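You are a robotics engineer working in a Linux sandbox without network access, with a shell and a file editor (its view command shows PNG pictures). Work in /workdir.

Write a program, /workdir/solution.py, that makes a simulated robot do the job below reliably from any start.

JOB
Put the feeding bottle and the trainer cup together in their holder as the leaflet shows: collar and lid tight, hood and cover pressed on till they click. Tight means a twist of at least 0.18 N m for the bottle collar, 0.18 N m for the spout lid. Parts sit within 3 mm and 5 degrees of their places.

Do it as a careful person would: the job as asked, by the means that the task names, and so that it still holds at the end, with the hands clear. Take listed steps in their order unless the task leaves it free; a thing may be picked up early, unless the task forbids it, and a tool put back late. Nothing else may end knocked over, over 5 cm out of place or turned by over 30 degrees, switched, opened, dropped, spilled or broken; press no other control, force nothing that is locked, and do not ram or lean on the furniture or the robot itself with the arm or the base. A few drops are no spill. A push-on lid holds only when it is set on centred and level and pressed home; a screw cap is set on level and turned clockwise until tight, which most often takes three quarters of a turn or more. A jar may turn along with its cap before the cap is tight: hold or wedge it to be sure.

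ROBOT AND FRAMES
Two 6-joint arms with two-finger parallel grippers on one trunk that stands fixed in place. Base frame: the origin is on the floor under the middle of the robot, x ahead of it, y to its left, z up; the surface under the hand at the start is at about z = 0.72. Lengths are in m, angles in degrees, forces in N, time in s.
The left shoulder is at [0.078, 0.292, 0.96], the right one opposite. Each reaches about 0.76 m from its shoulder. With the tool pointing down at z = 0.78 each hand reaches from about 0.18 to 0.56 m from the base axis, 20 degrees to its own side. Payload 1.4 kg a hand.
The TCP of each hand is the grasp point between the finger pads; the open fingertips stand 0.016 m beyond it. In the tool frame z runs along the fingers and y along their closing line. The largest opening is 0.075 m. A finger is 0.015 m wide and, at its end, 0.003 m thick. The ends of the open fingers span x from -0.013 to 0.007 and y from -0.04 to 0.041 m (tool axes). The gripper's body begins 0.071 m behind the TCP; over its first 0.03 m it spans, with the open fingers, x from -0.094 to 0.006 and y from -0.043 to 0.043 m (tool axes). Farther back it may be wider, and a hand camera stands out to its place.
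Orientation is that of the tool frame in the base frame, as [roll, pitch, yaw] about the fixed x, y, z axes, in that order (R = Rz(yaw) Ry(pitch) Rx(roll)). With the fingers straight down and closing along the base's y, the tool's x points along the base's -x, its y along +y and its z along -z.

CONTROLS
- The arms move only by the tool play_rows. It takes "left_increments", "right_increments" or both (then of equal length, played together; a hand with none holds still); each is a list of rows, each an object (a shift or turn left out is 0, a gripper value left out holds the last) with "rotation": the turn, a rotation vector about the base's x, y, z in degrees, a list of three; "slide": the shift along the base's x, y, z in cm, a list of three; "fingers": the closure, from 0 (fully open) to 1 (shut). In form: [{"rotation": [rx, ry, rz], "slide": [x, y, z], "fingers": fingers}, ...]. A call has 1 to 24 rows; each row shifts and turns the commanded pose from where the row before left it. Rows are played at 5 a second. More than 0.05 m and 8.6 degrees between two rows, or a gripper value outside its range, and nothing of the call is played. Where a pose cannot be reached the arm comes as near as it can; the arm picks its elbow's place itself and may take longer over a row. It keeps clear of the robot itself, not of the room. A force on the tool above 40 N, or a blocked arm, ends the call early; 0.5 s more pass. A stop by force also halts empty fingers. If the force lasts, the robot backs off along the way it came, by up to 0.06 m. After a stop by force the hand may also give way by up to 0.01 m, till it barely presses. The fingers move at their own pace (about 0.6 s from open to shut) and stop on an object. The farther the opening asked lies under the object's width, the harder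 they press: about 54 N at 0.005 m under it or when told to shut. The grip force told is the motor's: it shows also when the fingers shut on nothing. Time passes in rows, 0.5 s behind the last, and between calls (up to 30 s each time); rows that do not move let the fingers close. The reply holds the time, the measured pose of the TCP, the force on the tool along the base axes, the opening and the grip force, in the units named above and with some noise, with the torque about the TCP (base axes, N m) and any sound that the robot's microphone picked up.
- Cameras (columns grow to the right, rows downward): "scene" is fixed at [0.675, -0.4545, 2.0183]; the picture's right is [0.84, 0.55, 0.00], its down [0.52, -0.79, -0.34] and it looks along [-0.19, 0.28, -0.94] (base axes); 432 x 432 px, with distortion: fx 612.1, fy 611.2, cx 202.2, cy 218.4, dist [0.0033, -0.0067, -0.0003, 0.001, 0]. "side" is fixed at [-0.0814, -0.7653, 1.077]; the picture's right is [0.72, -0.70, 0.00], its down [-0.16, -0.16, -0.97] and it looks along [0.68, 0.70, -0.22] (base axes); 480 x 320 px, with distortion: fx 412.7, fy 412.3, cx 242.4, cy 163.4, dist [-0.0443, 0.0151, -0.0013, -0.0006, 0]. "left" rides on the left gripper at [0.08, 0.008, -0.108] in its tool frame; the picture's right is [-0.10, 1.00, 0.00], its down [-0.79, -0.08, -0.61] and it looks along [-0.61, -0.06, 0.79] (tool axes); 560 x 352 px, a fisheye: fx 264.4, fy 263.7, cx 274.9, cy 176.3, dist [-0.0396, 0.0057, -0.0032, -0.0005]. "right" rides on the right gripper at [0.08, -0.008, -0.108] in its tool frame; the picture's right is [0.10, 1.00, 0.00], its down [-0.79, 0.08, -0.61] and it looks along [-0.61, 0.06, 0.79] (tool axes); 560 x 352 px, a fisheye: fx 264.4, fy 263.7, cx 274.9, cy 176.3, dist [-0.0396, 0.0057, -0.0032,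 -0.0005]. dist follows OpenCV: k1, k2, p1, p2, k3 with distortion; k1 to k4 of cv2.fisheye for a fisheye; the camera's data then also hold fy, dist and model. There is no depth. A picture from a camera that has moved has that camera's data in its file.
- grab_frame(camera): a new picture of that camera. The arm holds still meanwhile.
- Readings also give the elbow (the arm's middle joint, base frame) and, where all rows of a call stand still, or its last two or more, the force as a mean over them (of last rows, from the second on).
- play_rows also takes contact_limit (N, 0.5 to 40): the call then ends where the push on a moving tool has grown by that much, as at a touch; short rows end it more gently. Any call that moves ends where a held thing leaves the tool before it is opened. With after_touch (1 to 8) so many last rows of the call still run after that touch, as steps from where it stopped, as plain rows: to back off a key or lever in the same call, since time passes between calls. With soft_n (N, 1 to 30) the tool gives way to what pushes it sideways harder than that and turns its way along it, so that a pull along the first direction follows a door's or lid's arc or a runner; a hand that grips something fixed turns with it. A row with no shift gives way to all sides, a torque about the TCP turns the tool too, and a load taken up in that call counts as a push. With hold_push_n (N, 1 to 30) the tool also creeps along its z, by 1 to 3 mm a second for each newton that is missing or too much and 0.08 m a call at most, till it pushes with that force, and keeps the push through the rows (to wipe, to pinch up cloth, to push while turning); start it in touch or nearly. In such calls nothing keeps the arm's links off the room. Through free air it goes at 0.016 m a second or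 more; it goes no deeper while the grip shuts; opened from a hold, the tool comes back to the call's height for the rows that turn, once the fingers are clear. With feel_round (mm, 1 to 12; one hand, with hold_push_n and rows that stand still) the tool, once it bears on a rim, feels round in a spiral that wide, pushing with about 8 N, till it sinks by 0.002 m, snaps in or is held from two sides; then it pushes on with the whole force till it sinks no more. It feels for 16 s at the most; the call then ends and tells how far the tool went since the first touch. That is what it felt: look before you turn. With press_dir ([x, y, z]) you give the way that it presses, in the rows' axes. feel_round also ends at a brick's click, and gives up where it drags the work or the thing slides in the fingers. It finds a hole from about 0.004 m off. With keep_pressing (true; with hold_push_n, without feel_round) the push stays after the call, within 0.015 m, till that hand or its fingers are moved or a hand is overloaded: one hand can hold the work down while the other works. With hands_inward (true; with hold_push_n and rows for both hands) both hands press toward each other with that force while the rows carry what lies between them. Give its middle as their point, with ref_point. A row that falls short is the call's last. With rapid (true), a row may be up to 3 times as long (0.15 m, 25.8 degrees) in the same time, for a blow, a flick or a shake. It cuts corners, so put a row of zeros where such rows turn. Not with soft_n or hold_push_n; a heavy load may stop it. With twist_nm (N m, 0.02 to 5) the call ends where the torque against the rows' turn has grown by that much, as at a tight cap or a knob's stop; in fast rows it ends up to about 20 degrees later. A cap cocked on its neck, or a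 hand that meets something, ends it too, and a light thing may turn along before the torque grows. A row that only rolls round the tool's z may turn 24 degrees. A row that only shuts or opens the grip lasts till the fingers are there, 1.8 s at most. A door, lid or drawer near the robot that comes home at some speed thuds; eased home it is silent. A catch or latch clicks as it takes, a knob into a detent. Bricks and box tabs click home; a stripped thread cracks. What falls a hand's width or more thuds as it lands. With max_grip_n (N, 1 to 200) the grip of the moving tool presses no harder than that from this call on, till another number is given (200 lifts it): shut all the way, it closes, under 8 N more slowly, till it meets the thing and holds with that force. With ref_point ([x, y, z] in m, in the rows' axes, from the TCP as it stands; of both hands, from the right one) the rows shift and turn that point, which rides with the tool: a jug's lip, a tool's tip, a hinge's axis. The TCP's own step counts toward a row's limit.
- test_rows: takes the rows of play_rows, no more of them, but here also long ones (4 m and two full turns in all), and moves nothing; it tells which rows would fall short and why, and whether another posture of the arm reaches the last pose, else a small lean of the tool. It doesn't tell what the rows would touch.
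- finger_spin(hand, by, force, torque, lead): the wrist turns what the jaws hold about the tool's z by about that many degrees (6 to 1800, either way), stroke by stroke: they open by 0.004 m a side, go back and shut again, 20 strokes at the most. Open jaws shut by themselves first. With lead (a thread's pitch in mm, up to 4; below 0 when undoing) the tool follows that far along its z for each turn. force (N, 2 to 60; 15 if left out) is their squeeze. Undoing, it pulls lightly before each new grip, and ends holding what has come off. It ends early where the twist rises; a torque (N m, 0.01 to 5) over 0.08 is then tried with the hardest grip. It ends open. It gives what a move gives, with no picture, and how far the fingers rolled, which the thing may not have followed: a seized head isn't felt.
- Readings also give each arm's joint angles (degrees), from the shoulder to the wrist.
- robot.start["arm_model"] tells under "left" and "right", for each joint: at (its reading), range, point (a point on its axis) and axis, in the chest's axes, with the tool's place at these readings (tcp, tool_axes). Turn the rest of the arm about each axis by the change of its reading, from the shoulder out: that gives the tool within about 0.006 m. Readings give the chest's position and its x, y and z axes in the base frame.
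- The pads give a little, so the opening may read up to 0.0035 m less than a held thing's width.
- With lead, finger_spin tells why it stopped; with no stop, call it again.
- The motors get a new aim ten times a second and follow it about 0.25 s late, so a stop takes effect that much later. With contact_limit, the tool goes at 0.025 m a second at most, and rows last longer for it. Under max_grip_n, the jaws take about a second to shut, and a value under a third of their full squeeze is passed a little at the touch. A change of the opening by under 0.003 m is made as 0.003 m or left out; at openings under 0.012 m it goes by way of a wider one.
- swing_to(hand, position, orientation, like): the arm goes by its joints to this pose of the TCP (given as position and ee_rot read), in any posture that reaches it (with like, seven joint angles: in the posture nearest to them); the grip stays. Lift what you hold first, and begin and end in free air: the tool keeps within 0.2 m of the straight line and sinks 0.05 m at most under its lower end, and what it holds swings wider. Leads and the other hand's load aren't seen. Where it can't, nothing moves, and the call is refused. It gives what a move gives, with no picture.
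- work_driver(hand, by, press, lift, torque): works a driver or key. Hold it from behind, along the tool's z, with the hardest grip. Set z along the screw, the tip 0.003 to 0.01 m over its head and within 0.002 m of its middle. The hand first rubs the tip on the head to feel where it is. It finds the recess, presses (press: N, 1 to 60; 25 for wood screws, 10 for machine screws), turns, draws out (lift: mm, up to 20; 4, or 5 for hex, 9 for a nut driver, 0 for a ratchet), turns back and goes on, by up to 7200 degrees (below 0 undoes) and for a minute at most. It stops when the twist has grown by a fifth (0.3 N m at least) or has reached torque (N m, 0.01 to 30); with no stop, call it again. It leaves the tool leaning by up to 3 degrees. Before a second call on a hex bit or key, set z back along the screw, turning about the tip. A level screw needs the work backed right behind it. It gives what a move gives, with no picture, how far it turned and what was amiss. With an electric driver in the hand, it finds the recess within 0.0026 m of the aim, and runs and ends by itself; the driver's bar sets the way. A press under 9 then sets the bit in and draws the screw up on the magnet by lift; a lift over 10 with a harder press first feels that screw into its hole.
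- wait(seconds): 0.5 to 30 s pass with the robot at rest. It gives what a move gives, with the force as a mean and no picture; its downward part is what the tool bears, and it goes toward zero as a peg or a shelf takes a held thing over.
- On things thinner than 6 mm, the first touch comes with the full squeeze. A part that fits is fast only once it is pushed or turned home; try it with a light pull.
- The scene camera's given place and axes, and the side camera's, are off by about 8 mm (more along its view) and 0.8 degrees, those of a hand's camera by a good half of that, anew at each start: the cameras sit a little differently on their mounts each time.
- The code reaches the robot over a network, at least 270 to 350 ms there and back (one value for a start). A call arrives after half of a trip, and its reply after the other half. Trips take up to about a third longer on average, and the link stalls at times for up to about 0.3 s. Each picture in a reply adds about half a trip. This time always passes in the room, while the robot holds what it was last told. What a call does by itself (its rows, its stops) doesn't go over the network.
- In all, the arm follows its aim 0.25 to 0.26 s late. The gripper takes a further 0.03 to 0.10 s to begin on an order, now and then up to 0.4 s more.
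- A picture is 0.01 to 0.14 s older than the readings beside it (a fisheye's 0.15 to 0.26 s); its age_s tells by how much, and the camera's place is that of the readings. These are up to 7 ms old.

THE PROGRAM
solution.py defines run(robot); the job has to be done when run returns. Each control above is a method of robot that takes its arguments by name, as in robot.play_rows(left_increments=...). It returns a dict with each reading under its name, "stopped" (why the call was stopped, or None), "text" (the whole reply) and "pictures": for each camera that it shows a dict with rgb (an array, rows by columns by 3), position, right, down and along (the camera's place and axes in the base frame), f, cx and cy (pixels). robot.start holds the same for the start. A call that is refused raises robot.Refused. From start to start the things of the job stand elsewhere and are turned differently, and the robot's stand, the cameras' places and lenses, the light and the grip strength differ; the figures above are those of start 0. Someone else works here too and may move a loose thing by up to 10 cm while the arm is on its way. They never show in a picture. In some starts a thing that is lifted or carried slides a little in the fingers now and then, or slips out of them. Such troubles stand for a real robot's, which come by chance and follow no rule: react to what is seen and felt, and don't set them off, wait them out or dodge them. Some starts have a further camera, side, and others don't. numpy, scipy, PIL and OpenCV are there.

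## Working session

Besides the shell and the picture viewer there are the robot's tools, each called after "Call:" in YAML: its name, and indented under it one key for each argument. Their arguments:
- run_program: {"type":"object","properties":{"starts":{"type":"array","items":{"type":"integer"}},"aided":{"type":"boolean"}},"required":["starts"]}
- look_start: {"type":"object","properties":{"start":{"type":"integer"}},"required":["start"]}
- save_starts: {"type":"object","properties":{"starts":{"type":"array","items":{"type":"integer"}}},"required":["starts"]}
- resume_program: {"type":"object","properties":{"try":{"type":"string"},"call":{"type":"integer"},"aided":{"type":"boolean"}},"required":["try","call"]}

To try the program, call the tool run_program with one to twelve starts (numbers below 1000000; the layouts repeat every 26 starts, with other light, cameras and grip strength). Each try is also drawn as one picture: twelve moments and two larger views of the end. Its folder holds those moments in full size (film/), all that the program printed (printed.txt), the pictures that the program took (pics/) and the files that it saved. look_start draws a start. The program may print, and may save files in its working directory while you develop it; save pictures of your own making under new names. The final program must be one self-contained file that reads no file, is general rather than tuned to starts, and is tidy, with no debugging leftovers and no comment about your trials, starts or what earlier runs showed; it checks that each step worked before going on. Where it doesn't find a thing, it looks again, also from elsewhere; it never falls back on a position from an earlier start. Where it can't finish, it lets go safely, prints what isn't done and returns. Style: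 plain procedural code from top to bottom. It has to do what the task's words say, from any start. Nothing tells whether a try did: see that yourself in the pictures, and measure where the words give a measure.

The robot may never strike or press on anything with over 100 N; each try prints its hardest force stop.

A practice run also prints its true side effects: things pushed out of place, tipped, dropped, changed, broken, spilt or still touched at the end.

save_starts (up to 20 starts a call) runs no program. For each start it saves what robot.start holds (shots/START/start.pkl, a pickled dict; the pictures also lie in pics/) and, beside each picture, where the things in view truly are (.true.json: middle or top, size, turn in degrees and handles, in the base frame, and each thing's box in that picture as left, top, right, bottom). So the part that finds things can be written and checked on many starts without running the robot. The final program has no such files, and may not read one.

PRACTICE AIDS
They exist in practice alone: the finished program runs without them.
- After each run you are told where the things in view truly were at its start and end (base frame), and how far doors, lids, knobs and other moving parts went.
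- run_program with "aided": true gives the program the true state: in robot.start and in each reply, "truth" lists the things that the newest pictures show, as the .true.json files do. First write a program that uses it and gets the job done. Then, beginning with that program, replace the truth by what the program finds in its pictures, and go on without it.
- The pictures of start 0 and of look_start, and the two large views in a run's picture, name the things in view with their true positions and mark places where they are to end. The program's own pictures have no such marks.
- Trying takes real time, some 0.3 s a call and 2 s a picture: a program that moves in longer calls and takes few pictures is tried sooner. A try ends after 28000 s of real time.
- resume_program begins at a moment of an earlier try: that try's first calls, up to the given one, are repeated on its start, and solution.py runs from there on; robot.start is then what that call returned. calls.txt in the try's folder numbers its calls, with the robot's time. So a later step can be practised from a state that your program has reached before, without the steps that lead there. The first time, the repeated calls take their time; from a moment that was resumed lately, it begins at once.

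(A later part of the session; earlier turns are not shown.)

```bash
cd /workdir && cat src/f_job.py
```

```text
# ---------------------------------------------------------------- looking round

SEARCH_ORDER = ["cup", "ring", "lid", "cover", "vent", "hood", "teat", "bottle", "collar"]
VIEWS = [(-0.09, 0.11, 0), (-0.06, 0.17, -25), (-0.1, 0.04, 0), (-0.03, 0.28, -50), (-0.16, 0.22, 0)]


def inspect(hand, view, sought=None):
    """Looks over one side of the tray, forgets the parts that are gone from their places and searches for all unknown ones.
    The sought part may also be lying, or have dropped onto its seat."""
    x, y, yaw = view
    park(OTHER[hand])
    tray = pose_of("tray")
    travel(hand, tool_pose(apply(tray, (x, y * SIDE[hand], 0.21)), yaw_of(tray) + yaw * SIDE[hand], 15), FULL_OPENING)
    pic = take_picture(hand)
    if not NOW[hand].get("placed"):
        NOW[hand]["placed"] = find_tray(pic)
    if NOW[hand]["placed"]:
        missed = fit([pic], KNOWN | {hand})[1]
        if "holder" in missed:
            find_holder(pic)
        KNOWN.difference_update(name for name in missed & loose_parts() if level_distance(pose_of(name), pose_of(hand + " camera")) < 0.33)
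        for name in SEARCH_ORDER:
            if name not in KNOWN:
                search(pic, name, *((LEANS[name], perches_of(name)) if name == sought else ()))
        fit([pic], KNOWN | {hand})


def survey():
    """Finds tray, holder and parts, and with them how far each hand is from its readings."""
    for hand in HANDS:
        park(hand)
        pictures, parked = [NOW["robot"].start["pictures"][hand]], pose_of(hand)
        for degrees in (0, 20, -15, 35):
            travel(hand, swung(parked, parked[:3, 3], degrees * SIDE[hand]))
            pictures.append(take_picture(hand))
            if find_fingers(hand, pictures):
                break
        else:
            raise Trouble(f"the {hand} hand's camera does not see its fingers")
    find_tray(take_picture("scene"))
    for hand in HANDS:
        for number, view in enumerate(VIEWS):
            if number < 2 or not NOW[hand]["placed"]:
                inspect(hand, view)
        if not NOW[hand]["placed"]:
            raise Trouble(f"the {hand} hand's camera does not find the tray")


def examine(name):
    """Looks at a part closely from two sides, to tell how it stands or lies."""
    middle = apply(pose_of(name), SURFACE[name].mean(0))
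    hand = "left" if middle[1] > pose_of("holder")[1, 3] else "right"
    park(OTHER[hand])
    solids, points, trials = hand_solids(hand, FULL_OPENING), obstacles(hand), []
    for yaw in bearing_from(hand, middle) + np.array([-30, 30]):
        views = [tool_pose(middle + yaw_turn(yaw) @ (-0.015, 0, height), yaw, 20) for height in np.arange(0.09, 0.22, 0.02)]
        travel(hand, next((T for T in views if clearance(solids, T, points) > 0.03), views[-1]), FULL_OPENING)
        pic = take_picture(hand)
        forget(name)
        fit([pic], KNOWN | {hand})
        again = [(score + share, T, sigmas) for score, first, sigmas in trials for share, T in best_fit([pic], name, [first], sigmas) if share > 0.55]
        trials = again or candidates(pic, name, LEANS[name], perches_of(name))
        print('NOTE examine', name, [(round(s, 2), round(lean_of(T))) for s, T, _ in sorted(trials, key=lambda t: -t[0])[:6]])
        accept(name, trials)


def locate(name):
    """Looks from one place after another till the part is found."""
    hands = sorted(HANDS, key=lambda hand: -SIDE[hand] * (pose_of(name)[1, 3] - pose_of("tray")[1, 3]))
    for hand, view in [(hand, view) for views in (VIEWS[:2], VIEWS[2:]) for hand in hands for view in views]:
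        if name not in KNOWN:
            inspect(hand, view, name)
            if name in KNOWN:
                examine(name)
    return name in KNOWN


# ---------------------------------------------------------------- taking a part to its seat

# For each part: what it goes on and where it comes to rest there; how far above that seat it is clear of everything (entry)
# and where it has to be well centred (catch); the height of the fingertips on it, its width there and the grip force;
# how far it sinks when it is screwed or snapped on, and the push that this takes.
STEPS = dict(
    bottle=dict(base="holder", seat=(0, 0.052, 0.005), entry=0.018, catch=0.018, tips=0.082, width=0.052, force=25),
    vent=dict(base="bottle", seat=(0, 0, 0.0495), entry=0.079, catch=0.011, tips=0.0822, width=0.017, force=15),
    teat=dict(base="vent", seat=(0, 0, 0.0806), entry=0.009, catch=0.009, tips=0.0055, width=0.027, force=6, squeezed=0.025),
    collar=dict(base="bottle", seat=(0, 0, 0.1215), entry=0.050, catch=0.011, tips=0.005, width=0.049, force=25, screw=0.004, push=26),
    hood=dict(base="collar", seat=(0, 0, 0.0204), entry=0.035, catch=0.005, tips=0.007, width=0.0476, force=18, snap=0.002, push=28),
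    cup=dict(base="holder", seat=(0, -0.052, 0.005), entry=0.018, catch=0.018, tips=0.048, width=0.056, force=25),
    ring=dict(base="cup", seat=(0, 0, 0.068), entry=0.067, catch=0.022, tips=-0.004, width=0.0566, force=20),
    lid=dict(base="cup", seat=(0, 0, 0.076), entry=0.014, catch=0.014, tips=0.008, width=0.056, force=25, screw=0.004, push=22),
    cover=dict(base="lid", seat=(0, 0, 0.0242), entry=0.025, catch=0.006, tips=0.007, width=0.0546, force=18, snap=0.002, push=26),
)
PUSHES = (6, 12, 18, 24, 30, 36, 42, 42)
TIGHT_TWIST = 0.27
SEATED = set()


def jar_of(name):
    return name if STEPS[name]["base"] == "holder" else jar_of(STEPS[name]["base"])


def seat_of(name, yaw=0.0):
    """The pose in which the part comes to rest."""
    return pose(apply(pose_of(STEPS[name]["base"]), STEPS[name]["seat"]), yaw_turn(yaw))


def perches_of(name):
    """Poses of a part that has dropped onto its seat or is caught above it."""
    yaws = range(0, 180, 15) if name == "ring" else [0]
    return [raised(seat_of(name, yaw), height) for yaw in yaws for height in (0, STEPS[name]["catch"])]


def off_seat(name):
    """How far the part is from its seat, sideways and in height, and how far it leans against its base."""
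    T = inverse(pose_of(STEPS[name]["base"])) @ pose_of(name)
    off = T[:3, 3] - STEPS[name]["seat"]
    return np.hypot(off[0], off[1]), off[2], lean_of(T)


def on_seat(name):
    sideways, height, lean = off_seat(name)
    return sideways < 0.003 and -0.004 - STEPS[name].get("screw", 0.001) < height < 0.003 and lean < 5


def opening_for(name):
    return min(FULL_OPENING, STEPS[name]["width"] + (0.012 if name == "vent" else 0.02))


def grip_on(name, yaw, tilt, higher=0.0, deeper=0.0):
    """A pose of the tool in the part's frame, with the fingers closing across the part's axis."""
    return tool_pose((STEPS[name]["tips"] + higher) * UP, yaw, tilt) @ pose(deeper * UP)


def upright_grasp(name, yaw, tilt):
    return tool_pose(apply(pose_of(name), STEPS[name]["tips"] * UP), yaw, tilt)


def touches_only_pads(name, grip):
    points, width = SURFACE[name], STEPS[name]["width"]
    wide = points[np.hypot(points[:, 0], points[:, 1]) > width / 2 + 0.002]
    return (clearance(PALM + WRIST, grip, points, -1) > 0.005
            and all(clearance(gripper_solids(opening), grip, wide, -1) > 0.0004 for opening in (width, opening_for(name))))


def hold_cost(hand, T, solids, points, lift, push=0):
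    """How awkward and cramped it is to have the tool at T and to lift it from there (inf if that cannot be done)."""
    awkward = abs(wrapped(tool_yaw(T) - bearing_from(hand, T[:3, 3])))
    if awkward > 112 or not (reachable(hand, T, 0.8 * push, 4) and reachable(hand, raised(T, lift), 0, 4)):
        return np.inf
    room, floor = clearance(solids, T, points, -1), ground_at(T[:3, 3])
    if room < 0.002 or clearance(solids[:6], T, points, floor) < 0.0015 or clearance(solids[6:], T, points) < 0.008:
        return np.inf
    stretched = not (reachable(hand, T, push) and reachable(hand, raised(T, lift)))
    return awkward / 40 + 150 * max(0, 0.02 - room) + 6 * stretched + 1.2 * (not reachable(hand, raised(T, lift + 0.04)))


def best_seating(name, hand, grip):
    """The cost of seating the part with this grip on it, and the part's yaw that suits the hand best."""
    step, stack = STEPS[name], [part for part in with_load(jar_of(name)) if part != name]
    below = np.vstack([apply(pose_of(part), SURFACE[part]) for part in stack + ["holder"]])
    if clearance(gripper_solids(step["width"]) + WRIST, seat_of(name) @ grip, below, -1) < -0.002:
        return np.inf, 0
    solids, points = gripper_solids(opening_for(name)) + WRIST, obstacles(hand, stack + [name, OTHER[hand]])
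    return min((hold_cost(hand, seat_of(name, yaw) @ grip, solids, points, step["entry"] + 0.016, step["push"] if "snap" in step else 0), yaw)
               for yaw in range(0, 360, 15))


def plan_grasp(name):
    """Chooses the hand and the tool's pose on a standing or lying part: best one with which the part can be seated at once."""
    part, solids, options = pose_of(name), gripper_solids(opening_for(name)) + WRIST, []
    if lean_of(part) < 25:
        part = upright_grasp(name, yaw_of(part), 0) @ inverse(grip_on(name, 0, 0))
        ways, yaws = [(tilt, 0, 0) for tilt in (22, 30, 38, 46, 54)], np.arange(0, 360, 15)
    else:
        ways, yaws = [(tilt, *depth) for tilt in range(-178, 180, 10) for depth in ((0.008, 0.007), (0.004, 0.003))], np.arange(0, 360, 7.5)
    for hand in HANDS:
        across = 5 * max(0, -SIDE[hand] * (part[1, 3] - pose_of("holder")[1, 3]))
        for way in ways:
            grips = [(yaw, grip_on(name, yaw, *way)) for yaw in yaws]
            grips = [(yaw, grip) for yaw, grip in grips if (part @ grip)[2, 2] < -0.55 and abs((part @ grip)[2, 1]) < (0.7 if name == "ring" else 0.2)]
            cost = across + abs(way[0] - 22) / 10 + 0.5 * (way[2] == 0.003) + min(15, best_seating(name, hand, grips[0][1])[0]) if grips else 0
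            options += [(cost + 4 * abs((part @ grip)[2, 1]) + (name == "ring") * abs(wrapped(yaw, 180)) / 45, hand, grip) for yaw, grip in grips]
    best, points = (np.inf, None, None), {hand: obstacles(hand, [name, OTHER[hand]]) for hand in HANDS}
    for cost, hand, grip in sorted(options, key=lambda option: option[0]):
        if cost < best[0] and touches_only_pads(name, grip):
            best = min(best, (cost + hold_cost(hand, part @ grip, solids, points[hand], 0.05), hand, part @ grip), key=lambda option: option[0])
    if best[0] == np.inf:
        raise Trouble(f"no hand can take the {name}")
    print(name, best[1], round(tilt_of(inverse(part) @ best[2])), 'yaw %.0f cost %.1f' % (tool_yaw(best[2]), best[0]))
    return best[1:]


def close_on(name, hand, force):
    """Shuts the fingers on the part. Unless it is a cap on its neck, it moves with the hand from now on."""
    set_fingers(hand, STEPS[name].get("squeezed", 0), force)
    if not -0.006 < NOW[hand]["opening"] - STEPS[name]["width"] < 0.003:
        set_fingers(hand, opening_for(name))
        SEATED.discard(name)
        forget(name)
        raise Trouble(f"the fingers do not hold the {name}")
    if name not in SEATED:
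        attach(name, hand, np.r_[0.0006, 0.003, 0.0004, np.radians([2, 1, 1])])
        centre_in_fingers(name)


def see_in_hand(name, hand, slide=0.0, pivot=0.0, watched=True):
    """Finds how the part sits in the fingers, with the hand's own camera and, where that is watching, the other hand's."""
    for slide, pivot in ((slide, pivot), (3, 8)):
        if NOW[hand]["opening"] < 0.004:
            raise Trouble(f"the {name} has slipped out of the fingers")
        loosen(name, slide, pivot)
        if name in look(*[hand, OTHER[hand]][:1 + watched]):
            return
    raise Trouble(f"the {name} is not seen in the fingers")


def height_to_clear(name, tool):
    """How far the tool has to rise till its fingertips are clear of the part."""
    return max(apply(pose_of(part), SURFACE[part])[:, 2].max() for part in with_load(name)) - apply(tool, FINGERTIP)[2] + 0.016


def take_hold(name, hand, grasp, force):
    """Brings the fingers round the part, looking at it on the way, and grips it. A lying part is approached along the fingers."""
    planned = pose_of(name)
    back, tips = UP if lean_of(planned) < 25 else -grasp[:3, 2], apply(inverse(planned) @ grasp, FINGERTIP)
    above = (height_to_clear(name, grasp) + 0.004) / back[2]
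    park(OTHER[hand])
    travel(hand, pose(above * back) @ grasp, opening_for(name))
    set_fingers(hand, opening_for(name))
    for heights in ((above, 0.008), (0,), ()):
        seen = look(hand) & ({name, jar_of(name)} if name in SEATED else {name})
        shift = apply(pose_of(name), tips) - apply(planned, tips)
        if np.linalg.norm(shift) > 0.012 or pose_of(name)[:3, 2] @ planned[:3, 2] < 0.96:
            raise Trouble(f"the {name} has been moved")
        if not seen:
            if name not in SEATED:
                forget(name)
            raise Trouble(f"the {name} is not where it was")
        for height in heights:
            settle(hand, pose(shift + height * back) @ grasp, min(0.0025, 0.001 + height / 5))
    close_on(name, hand, force)


def back_off(name, hand):
    glide(hand, raised(pose_of(hand), height_to_clear(name, pose_of(hand))), 0.01)


def put_down(name, hand):
    """Sets a held part on a free spot of the tray, as near to upright as the hand can turn it. The vent tube is laid down."""
    solids, points = hand_solids(hand, opening_for(name)), obstacles(hand, [OTHER[hand]])
    spots = apply(pose_of("tray"), [(x, y, 0.001) for x in np.arange(-0.065, 0.07, 0.026) for y in np.arange(-0.225, 0.23, 0.025)])
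    spots = [spot for spot in spots if np.linalg.norm(points[:, :2] - spot[:2], axis=1).min() > 0.03]
    turns = [tool_pose(np.zeros(3), yaw, tilt) for yaw in range(-135, 136, 15) for tilt in range(-38, 47, 4)]
    for T in sorted(turns, key=lambda T: abs(lean_of(T @ MEAN[name]) - 80 * (name == "vent")) - abs(tool_yaw(T)) / 100):
        surface = apply(T @ MEAN[name], SURFACE[name])
        foot = np.r_[surface[:, :2].mean(0), surface[:, 2].min()]
        places = [pose(spot - foot) @ T for spot in spots]
        costs = [hold_cost(hand, place, solids[:-1], points, 0.03) + 4 * place[0, 3] if clearance(solids[-1:], place, points, -1) > 0.01 else np.inf
                 for place in places]
        if min(costs, default=np.inf) < np.inf:
            park(OTHER[hand])
            travel(hand, raised(places[np.argmin(costs)], 0.02))
            settle(hand, places[np.argmin(costs)], 0.002)
            break
    else:
        raise Trouble(f"there is no room to put the {name} down")
    set_fingers(hand, opening_for(name))
    glide(hand, raised(pose_of(hand), 0.06), 0.01)
    forget(name)


def holding_pose(name, yaw, height):
    """Where the tool is when the part in it stands this high over its seat."""
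    return raised(seat_of(name, yaw), height) @ inverse(MEAN[name])


def hover_over_seat(name, hand, yaw):
    """Carries the part over its seat, and brings the other hand's camera to watch from the side."""
    step = STEPS[name]
    for _ in range(3):
        seat = seat_of(name)
        park(OTHER[hand])
        travel(hand, holding_pose(name, yaw, step["entry"] + 0.014))
        watch(OTHER[hand], seat[:3, 3] + (step["catch"] + step["tips"] * (name == "vent")) * UP, step["entry"] + 0.014)
        see_in_hand(name, hand, 2, 3)
        if level_distance(seat, seat_of(name)) < 0.012:
            return
    raise Trouble(f"the seat of the {name} is not where it was")


def set_on(name, hand, yaw):
    """Lowers the held part onto its seat. Short dips, the later ones a little to each side, show when it is well centred."""
    entry, catch = STEPS[name]["entry"], STEPS[name]["catch"]
    hover_over_seat(name, hand, yaw)
    if entry > catch:
        settle(hand, holding_pose(name, yaw, entry + 0.005), 0.002)
        settle(hand, holding_pose(name, yaw, catch + 0.012), 0.002)
        see_in_hand(name, hand, 1, 2)
    for dip in range(8):
        aside = pose(yaw_turn(144 * dip) @ (0.0008 * (dip > 2), 0, 0))
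        if not reachable(hand, holding_pose(name, yaw, catch), margin=4):
            raise Trouble(f"the {name} has turned in the fingers")
        settle(hand, aside @ holding_pose(name, yaw, catch + 0.005), 0.001)
        see_in_hand(name, hand)
        settle(hand, aside @ holding_pose(name, yaw, catch + 0.003), 0.0006, 5)
        glide(hand, aside @ holding_pose(name, yaw, catch - 0.005), 0.002)
        see_in_hand(name, hand, 1, 5)
        _, height, lean = off_seat(name)
        print('dip %.1f %.1f' % (1000 * (height - catch), lean))
        if height < catch - 0.002 and lean < 5:
            break
        glide(hand, raised(pose_of(hand), 0.009), 0.003)
    else:
        raise Trouble(f"the {name} does not go on")
    glide(hand, holding_pose(name, yaw, 0.006 if name == "ring" else -0.002), 0.002)
    see_in_hand(name, hand, 1, 3)
    print('down', np.array(off_seat(name)) * (1000, 1000, 1))


def press_home(name, hand):
    """Pushes harder and harder till the click is heard."""
    set_fingers(hand, 0, 30)
    T = pose_of(hand)
    for push in PUSHES:
        if not NOW["clicked"]:
            follow(hand, [T] * 3, np.linspace(push - 4, push, 3), pressing=True)
    if not NOW["clicked"]:
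        raise Trouble(f"the {name} does not click")
    SEATED.add(name)


def rest_on_base(name):
    """From now on the part moves with its base, and is expected on its seat."""
    step = STEPS[name]
    attach(name, step["base"], spread(2, 6, 4, 1))
    seat = np.subtract(step["seat"], step.get("snap", 0) * UP)
    sigmas = spread(2, 0.5, 0.3, 0) if step["base"] == "holder" else spread(1, 2, 1.5, 0)
    impose(name, np.eye(6)[:5], np.r_[seat - MEAN[name][:3, 3], np.cross(MEAN[name][:3, 2], UP)[:2]], sigmas[:5])


def release(name, hand):
    ease_off(hand)
    set_fingers(hand, opening_for(name))
    rest_on_base(name)
    doubt(jar_of(name), spread(0.7, 0, 0, 0))
    back_off(name, hand)
    if name not in look(hand, OTHER[hand]) and name not in SEATED:
        forget(name)
        raise Trouble(f"the {name} is not seen on its seat")
    print('rest', np.array(off_seat(name)) * (1000, 1000, 1))
    if not on_seat(name):
        raise Trouble(f"the {name} does not sit right")


def bring(name):
    """Takes the part from wherever it is to its seat. If the first grip does not allow that, it is only stood up."""
    if on_seat(name) and "snap" not in STEPS[name]:
        rest_on_base(name)
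        return SEATED.add(name)
    hand, grasp = plan_grasp(name)
    take_hold(name, hand, grasp, STEPS[name]["force"])
    see_in_hand(name, hand, watched=False)
    glide(hand, raised(pose_of(hand), 0.045 if name == "vent" else 0.02), 0.008)
    see_in_hand(name, hand, watched=False)
    cost, yaw = best_seating(name, hand, inverse(MEAN[name]))
    if cost == np.inf:
        return put_down(name, hand)
    NOW["clicked"] = False
    set_on(name, hand, yaw)
    if "snap" in STEPS[name]:
        press_home(name, hand)
    release(name, hand)
    SEATED.add(name)


# ---------------------------------------------------------------- screwing

def plan_turning(name):
    """The hand and tilt that can turn the cap far in one stroke and push on it, with the tool's lowest and highest yaw."""
    solids, options = gripper_solids(opening_for(name)) + WRIST, []
    for hand in HANDS:
        points = obstacles(hand, with_load(jar_of(name)) + [OTHER[hand]])
        detour = 60 * level_distance(pose_of(hand), pose_of(name))
        for tilt in (22, 26, 30, 38):
            free = []
            for yaw in bearing_from(hand, pose_of(name)[:3, 3]) + np.arange(-65, 66, 5):
                grasp = upright_grasp(name, yaw, tilt)
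                free = free + [yaw] if reachable(hand, grasp, STEPS[name]["push"]) and clearance(solids, grasp, points) > 0.012 else []
                if len(free) > 10:
                    options.append((2 * tilt + detour - 5 * len(free), hand, tilt, free[0], free[-1]))
    if not options:
        raise Trouble(f"no hand can turn the {name}")
    print('turning', min(options)[1:])
    return min(options)[1:]


def open_on_cap(name, hand):
    """Lets go of a cap that is on its neck, and looks where it and its jar are now."""
    ease_off(hand)
    set_fingers(hand, opening_for(name))
    doubt("holder", spread(0.5, 0, 0, 0.5))
    doubt(jar_of(name), spread(1.5, 0, 0, 0))
    sunk = np.clip(-off_seat(name)[1], 0, STEPS[name]["screw"])
    believe(name, pose(STEPS[name]["seat"] - sunk * UP), spread(0.6, 1.5, 0.7, 0))
    if name == "lid":
        doubt("ring", spread(0.3, 0.3, 0.3, 40))
    if not look(hand) & {name, jar_of(name)}:
        raise Trouble(f"the {name} is not seen between the fingers")


def swing_round(name, hand, tilt, yaw):
    """Swings the open fingers round the cap to this yaw."""
    start = tool_yaw(pose_of(hand))
    follow(hand, [upright_grasp(name, between, tilt) for between in np.linspace(start, yaw, int(abs(yaw - start) / 6) + 2)[1:]])


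def regrip(name, hand, tilt, yaw):
    swing_round(name, hand, tilt, yaw)
    look(hand)
    settle(hand, upright_grasp(name, yaw, tilt), 0.001)
    close_on(name, hand, 200)


def turn_cap(name, hand, by):
    T, centre = pose_of(hand), pose_of(name)[:3, 3]
    follow(hand, [swung(T, centre, a) for a in np.linspace(0, by, int(abs(by) / 6) + 2)], 4)
    return swung(T, centre, by)


def handles_off():
    """The angle between the ring's handles and the holder's length."""
    return wrapped(yaw_of(pose_of("ring")) - yaw_of(pose_of("holder")) - 90, 180)


def align_handles(hand, tilt, low, high):
    """Turns the closed cup in its socket till the handles lie along the holder."""
    for _ in range(6):
        print('handles off', handles_off())
        if abs(handles_off()) < 2:
            return
        by = -np.clip(handles_off(), low - high, high - low)
        regrip("lid", hand, tilt, (low + high - by) / 2)
        turn_cap("lid", hand, by)
        open_on_cap("lid", hand)
    raise Trouble("the handles do not lie along the holder")


def screw_tight(name):
    """Turns the cap stroke by stroke. At each stroke's end a firm push wedges the jar in its socket and the twist is read."""
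    (hand, tilt, low, high), push = plan_turning(name), STEPS[name]["push"]
    easy = np.clip(bearing_from(hand, pose_of(name)[:3, 3]) + 20, low + 20, high)
    take_hold(name, hand, upright_grasp(name, easy, tilt), 200)
    turn_cap(name, hand, low - easy)
    open_on_cap(name, hand)
    for _ in range(18):
        regrip(name, hand, tilt, high)
        T, centre = turn_cap(name, hand, low - high + 36), pose_of(name)[:3, 3]
        follow(hand, [T] * 4, np.linspace(10, push, 4))
        twists = [follow(hand, [swung(T, centre, -first - a) for a in (3, 6, 9, 12)], push)[hand + "_torque"][2] for first in (0, 12, 24)]
        print('twists', twists)
        open_on_cap(name, hand)
        if np.mean(twists) > TIGHT_TWIST:
            break
    else:
        raise Trouble(f"the {name} does not get tight")
    if name == "lid":
        align_handles(hand, tilt, low, high)
    swing_round(name, hand, tilt, easy)
    back_off(name, hand)
    look(hand)
    print('rest', np.array(off_seat(name)) * (1000, 1000, 1))
    if not on_seat(name) or off_seat(name)[1] > -0.3 * STEPS[name]["screw"]:
        raise Trouble(f"the {name} has not gone down its thread")


# ---------------------------------------------------------------- the job

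def let_go(name):
    """After a mishap: puts down what a hand still holds, opens the fingers and takes both hands away."""
    for hand in sorted(HANDS, key=lambda hand: level_distance(pose_of(hand), pose_of(name))):
        ease_off(hand)
        if name in SEATED:
            set_fingers(hand, opening_for(name))
        elif CARRIER.get(name) == hand and NOW[hand]["opening"] > 0.004:
            put_down(name, hand)
        elif CARRIER.get(name) == hand:
            forget(name)
    if name in CARRIER and name not in SEATED:
        attach(name, None, spread(0.5, 0.5, 0.5, 0))
    for hand in sorted(HANDS, key=lambda hand: level_distance(pose_of(hand), pose_of("holder"))):
        park(hand)


def fit_part(name):
    """Seats and fastens one part, beginning anew after a mishap. True if that is done."""
    mishap = False
    for _ in range(10):
        try:
            if mishap:
                let_go(name)
                mishap = False
            if name not in SEATED:
                if not locate(name):
                    print(f"The {name} is not to be found.")
                    return False
                bring(name)
            if name in SEATED:
                if "screw" in STEPS[name]:
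                    screw_tight(name)
                return True
        except Trouble as trouble:
            print(f"Trouble: {trouble}.")
            mishap = True
    let_go(name)
    return False


def look_over():
    """Looks at bottle and cup from both sides. Returns the parts that are not as the leaflet shows."""
    for name in PARTS:
        doubt(name, spread(0.5, 0.5, 0.5, 3))
    seen = set()
    for hand in HANDS:
        park(OTHER[hand])
        travel(hand, tool_pose(apply(pose_of("holder"), (-0.09, 0.1 * SIDE[hand], 0.19)), -25 * SIDE[hand], 25), FULL_OPENING)
        seen |= look(hand)
    amiss = [name for name in PARTS if not on_seat(name) or name in ("hood", "cover") and name not in seen]
    print('NOTE final', [n for n in PARTS if n not in seen], amiss, round(handles_off(), 1))
    return amiss or (["ring"] if abs(handles_off()) > 3.2 else [])


def run(robot):
    start_belief(robot)
    SEATED.clear()
    to_do = list(PARTS)
    try:
        survey()
        while to_do and fit_part(to_do[0]):
            to_do.pop(0)
        to_do = to_do or look_over()
        if to_do == ["ring"] and fit_part("lid"):
            to_do = look_over()
        for hand in sorted(HANDS, key=lambda hand: level_distance(pose_of(hand), pose_of("holder"))):
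            park(hand)
    except Trouble as trouble:
        print(f"Giving up: {trouble}.")
    print("Not done: " + ", ".join(to_do) + "." if to_do else "The bottle and the cup are put together.")
```

```bash
cd /workdir && cat src/e_motion.py
```

```text
# ---------------------------------------------------------------- moving the hands

FULL_OPENING = 0.075
FINGERTIP = np.array([0.004, 0.0, 0.016])
DEAD_BAND = np.radians([0.15, 0.8, 0.5, 0.38, 0.35, 0.34])      # how far a joint's command leads before the joint moves
STIFFNESS = np.array([80.0, 80.0, 80.0, 10.0, 10.0, 10.0])       # N m for each radian
POSTURE = np.radians([10, 35, 85, 35, 90, 0])
SIDE = dict(left=1, right=-1)
OTHER = dict(left="right", right="left")


class Trouble(Exception):
    """A step did not work."""


def play(hand, commands, opening=None, pressing=False, **options):
    """Plays rows that lead through the commanded poses. They may end early while pressing, or where the grip goes slack."""
    state, rows = NOW[hand], []
    for before, after in zip([state["command"]] + commands, commands):
        step = step_between(before, after)
        count = int(max(np.linalg.norm(step[:3]) / 0.045, np.linalg.norm(step[3:]) / np.radians(8))) + 1
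        rows += [dict(slide=(100 * step[:3] / count).tolist(), rotation=np.degrees(step[3:] / count).tolist()) for _ in range(count)]
    if opening is not None:
        rows[0]["fingers"] = float(np.clip(1 - opening / FULL_OPENING, 0, 1))
    for first in range(0, len(rows), 24):
        try:
            reply = note(NOW["robot"].play_rows(**{hand + "_increments": rows[first:first + 24]}, **options))
        except NOW["robot"].Refused as refusal:
            raise Trouble(f"a move of the {hand} hand was refused: {refusal}")
        if reply["stopped"] or "reach" in reply["text"]:
            state["command"] = state["read"]
            if pressing or "left the tool" in str(reply["stopped"]):
                return reply
            raise Trouble(f"the {hand} hand was stopped: {reply['stopped'] or 'out of reach'}")
    state["command"] = commands[-1]
    return reply


def reading_for(hand, T, angles):
    """What the tool reads when it is truly at T, in about this posture."""
    return nudged(T, -tool_error(hand, bend_slope(hand, angles)))


def pose_with(hand, angles):
    """Where the tool truly is at these joint angles."""
    return nudged(forward(hand, angles)[0], tool_error(hand, bend_slope(hand, angles)))


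def joints_for(hand, T, angles=POSTURE, margin=4):
    """The joint angles with which the tool is truly at T, or as near as it comes."""
    for _ in range(2):
        angles = joints_near(hand, reading_for(hand, T, angles), angles, margin, 8)
    return angles


def lead_of(hand):
    """How far each joint's command is ahead of the joint."""
    return joints_near(hand, NOW[hand]["command"], NOW[hand]["angles"], rounds=6) - NOW[hand]["angles"]


def strain_for(hand, angles, push):
    """How far the soft joints' commands must lie beyond the joints for this downward push (N)."""
    return -push * forward(hand, angles)[1][2] / STIFFNESS


def follow(hand, path, push=0.0, **options):
    """Leads the tool through true poses. Each joint's command runs ahead by what its friction and the push take."""
    angles, lead, commands = NOW[hand]["angles"], np.clip(lead_of(hand), -DEAD_BAND, DEAD_BAND), []
    for T, force in zip(path, np.broadcast_to(push, len(path))):
        goal = joints_for(hand, T, angles)
        angles, lead = goal, np.clip(lead + 4 * (goal - angles), -DEAD_BAND, DEAD_BAND)
        commands.append(forward(hand, angles + lead + strain_for(hand, angles, force))[0])
    return play(hand, commands, **options)


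def ease_off(hand):
    """Takes all push off the tool, which stays where it is."""
    step = step_between(NOW[hand]["command"], NOW[hand]["read"])
    play(hand, [nudged(NOW[hand]["command"], share * step) for share in (0.25, 0.5, 0.75, 1)])


def distance(A, B):
    return np.linalg.norm(LEVER * step_between(A, B))


def line_to(hand, target, pace=0.025):
    here = pose_of(hand)
    step = step_between(here, target)
    count = int(max(np.linalg.norm(step[:3]) / pace, np.linalg.norm(step[3:]) / np.radians(5))) + 1
    return [nudged(here, share * step) for share in np.arange(1, count + 1) / count]


def glide(hand, target, pace=0.025):
    """One straight move to a true pose of the tool."""
    return follow(hand, line_to(hand, target, pace))


def sweep(hand, path, opening=None):
    """A move through free air. What the joints fall short of its end shows where their commands truly are."""
    follow(hand, path, opening=opening)
    angles = NOW[hand]["angles"]
    short = joints_for(hand, path[-1], angles) - angles
    NOW[hand]["command"] = forward(hand, angles + lead_of(hand) - np.clip(0.5 * short, -0.5 * DEAD_BAND, 0.5 * DEAD_BAND))[0]


def settle(hand, target, tolerance=0.001, tries=4):
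    """Moves and corrects till the tool is at the target, more exactly sideways than in height."""
    for _ in range(tries):
        miss = step_between(pose_of(hand), target)
        if np.linalg.norm(miss[:3] * (1, 1, 0.5)) < tolerance and np.linalg.norm(miss[3:]) < 20 * tolerance:
            return
        sweep(hand, line_to(hand, target, 0.006))
    if np.linalg.norm(pose_of(hand)[:3, 3] - target[:3, 3]) > 0.008:
        raise Trouble(f"the {hand} hand does not get to its place")


def set_fingers(hand, opening, force=200):
    return play(hand, [NOW[hand]["command"]] * 3, opening, max_grip_n=force)


def tool_pose(tip, yaw, tilt):
    """The tool with its fingertips at a point, tilted away from the robot's side and turned about the vertical."""
    R = yaw_turn(yaw) @ turn(np.radians([0, -tilt, 0])) @ DOWN
    return pose(tip - R @ FINGERTIP, R)


def tool_yaw(T):
    return np.degrees(np.arctan2(-T[0, 1], T[1, 1]))


def tilt_of(T):
    return np.degrees(np.arctan2(-T[2, 0], -T[2, 2]))


def swung(T, centre, degrees):
    """T turned about the vertical through the centre."""
    return pose(centre, yaw_turn(degrees)) @ pose(-centre) @ T


def bearing_from(hand, point):
    return np.degrees(np.arctan2(*(point - ARMS[hand]["points"][0])[1::-1]))


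def reachable(hand, T, push=0.0, margin=7):
    """Whether the arm can take its tool to this true pose, and push down there without its command running too far ahead."""
    angles = joints_for(hand, T, margin=margin)
    low, high = ARMS[hand]["range"].T + np.radians([[3], [-3]])
    strained = angles + strain_for(hand, angles, push)
    ahead = np.linalg.norm(forward(hand, strained)[0][:3, 3] - forward(hand, angles)[0][:3, 3])
    return distance(pose_with(hand, angles), T) < 0.0015 and (low < strained).all() and (strained < high).all() and ahead < 0.135


def carried_by(carrier):
    return [name for name in PARTS if name in KNOWN and CARRIER.get(name) == carrier]


def with_load(name):
    """The thing and all that moves with it."""
    return [name] + [part for load in carried_by(name) for part in with_load(load)]


def obstacles(hand, ignored=()):
    """Points on all that the hand must keep clear of: things, the tray's posts and rim, the leaflet and the other hand."""
    names = KNOWN - set(ignored) - set(with_load(hand)) - {"tray"}
    points = [apply(pose_of(name), SURFACE[name]) for name in sorted(names)]
    if OTHER[hand] not in ignored:
        points.append(apply(pose_of(OTHER[hand]), surface_points(gripper_solids(NOW[OTHER[hand]]["opening"]) + WRIST)))
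    if "tray" in KNOWN:
        points.append(apply(pose_of("tray"), np.r_[TRAY_RELIEF, LEAFLET]))
    return np.vstack(points)


def hand_solids(hand, opening=None):
    """The convex solids of a hand and of what it holds."""
    solids = gripper_solids(NOW[hand]["opening"] if opening is None else opening) + WRIST
    return solids + [block(1000 * apply(MEAN[name], SURFACE[name]), DARK) for name in carried_by(hand)]


def clearance(solids, T, points, floor=TRAY_TOP):
    """About the least distance between the solids, placed at T, and the points or the floor."""
    local = apply(inverse(T), points[np.linalg.norm(points - T[:3, 3], axis=1) < 0.3])
    gaps = [apply(T, solid["corners"])[:, 2].min() - floor for solid in solids]
    for solid in solids:
        near = local[((local > solid["corners"].min(0) - 0.04) & (local < solid["corners"].max(0) + 0.04)).all(1)]
        gaps.append((near @ solid["planes"][:, :3].T + solid["planes"][:, 3]).max(1).min(initial=0.04))
    return min(gaps)


def travel(hand, target, opening=None):
    """Up, across at the lowest height that clears everything, and down to the target."""
    here, target = pose_of(hand), pose_with(hand, joints_for(hand, target))
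    solids, points = hand_solids(hand), obstacles(hand)
    lowest = min(here[2, 3], target[2, 3]) if KNOWN >= set(PARTS) else TRAY_TOP + 0.17
    for height in np.arange(lowest, 1.02, 0.012):
        first, last = (joints_for(hand, raised(T, max(0, height - T[2, 3]))) for T in (here, target))
        rows = int(max(distance(pose_with(hand, first), pose_with(hand, last)) / 0.025, abs(last - first).max() / np.radians(6))) + 1
        path = [pose_with(hand, angles) for angles in np.linspace(first, last, 2 * rows + 1)]
        if all(clearance(solids, T, points) > 0.018 for T in path):
            break
    for leg, (goal, nearness) in enumerate(((path[0], 0.004), (path[-1], 0.008), (target, 0.004))):
        for attempt in range(3):
            miss = step_between(pose_of(hand), goal)
            if np.linalg.norm(miss[:3]) < nearness and np.linalg.norm(miss[3:]) < 0.05:
                break
            sweep(hand, path[2::2] if (leg, attempt) == (1, 0) else line_to(hand, goal), opening if leg else None)
    if distance(pose_of(hand), target) > 0.025:
        raise Trouble(f"the {hand} hand does not get to its place")


def park(hand):
    """Takes the hand out of the way."""
    middle = pose_of("holder")[1, 3] if "holder" in KNOWN else 0.07 * SIDE[hand]
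    target = tool_pose(np.array([0.33, middle + 0.35 * SIDE[hand], 0.94]), -42 * SIDE[hand], 22)
    if distance(pose_of(hand), target) > 0.025:
        travel(hand, target, FULL_OPENING)


def watch(hand, point, sinking):
    """Brings the idle hand to where its camera sees the point from the side, clear of the other hand as that sinks."""
    worker, solids, eye = OTHER[hand], hand_solids(hand, FULL_OPENING), MEAN[hand + " camera"][:3, 3]
    points = obstacles(hand)
    points = np.r_[points + 0.03 * UP, points, points - sinking * UP]
    floor = TRAY_TOP + max([0.03] + [height_of(name) - 0.015 for name in loose_parts()])
    screens = placed_solids({name: (SHAPES[name], pose_of(name)) for name in KNOWN if np.linalg.norm(pose_of(name)[:2, 3] - point[:2]) > 0.03})
    apart = {yaw: abs(yaw - tool_yaw(pose_of(worker))) for yaw in -SIDE[hand] * np.arange(15, 96, 10)}
    views = [(abs(apart[yaw] - 75) / 25 + 20 * far + abs(tilt - 35) / 60, yaw, tilt, far)
             for yaw in apart if apart[yaw] > 38 for tilt in (20, 35, 48) for far in (0.22, 0.25, 0.28, 0.31, 0.35, 0.4)]
    for _, yaw, tilt, far in sorted(views):
        R, sight = tool_pose(point, yaw, tilt)[:3, :3], unit(FINGERTIP - eye)
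        T = pose(point - R @ (eye + far * sight), R)
        rays = unit(point + np.array([[-0.025], [0], [0.025]]) * R[:, 1] - apply(T, eye))
        if cast(screens, apply(T, eye), rays).min() > far and clearance(solids, T, points, floor) > 0.028 and reachable(hand, T):
            return travel(hand, T, FULL_OPENING)
```

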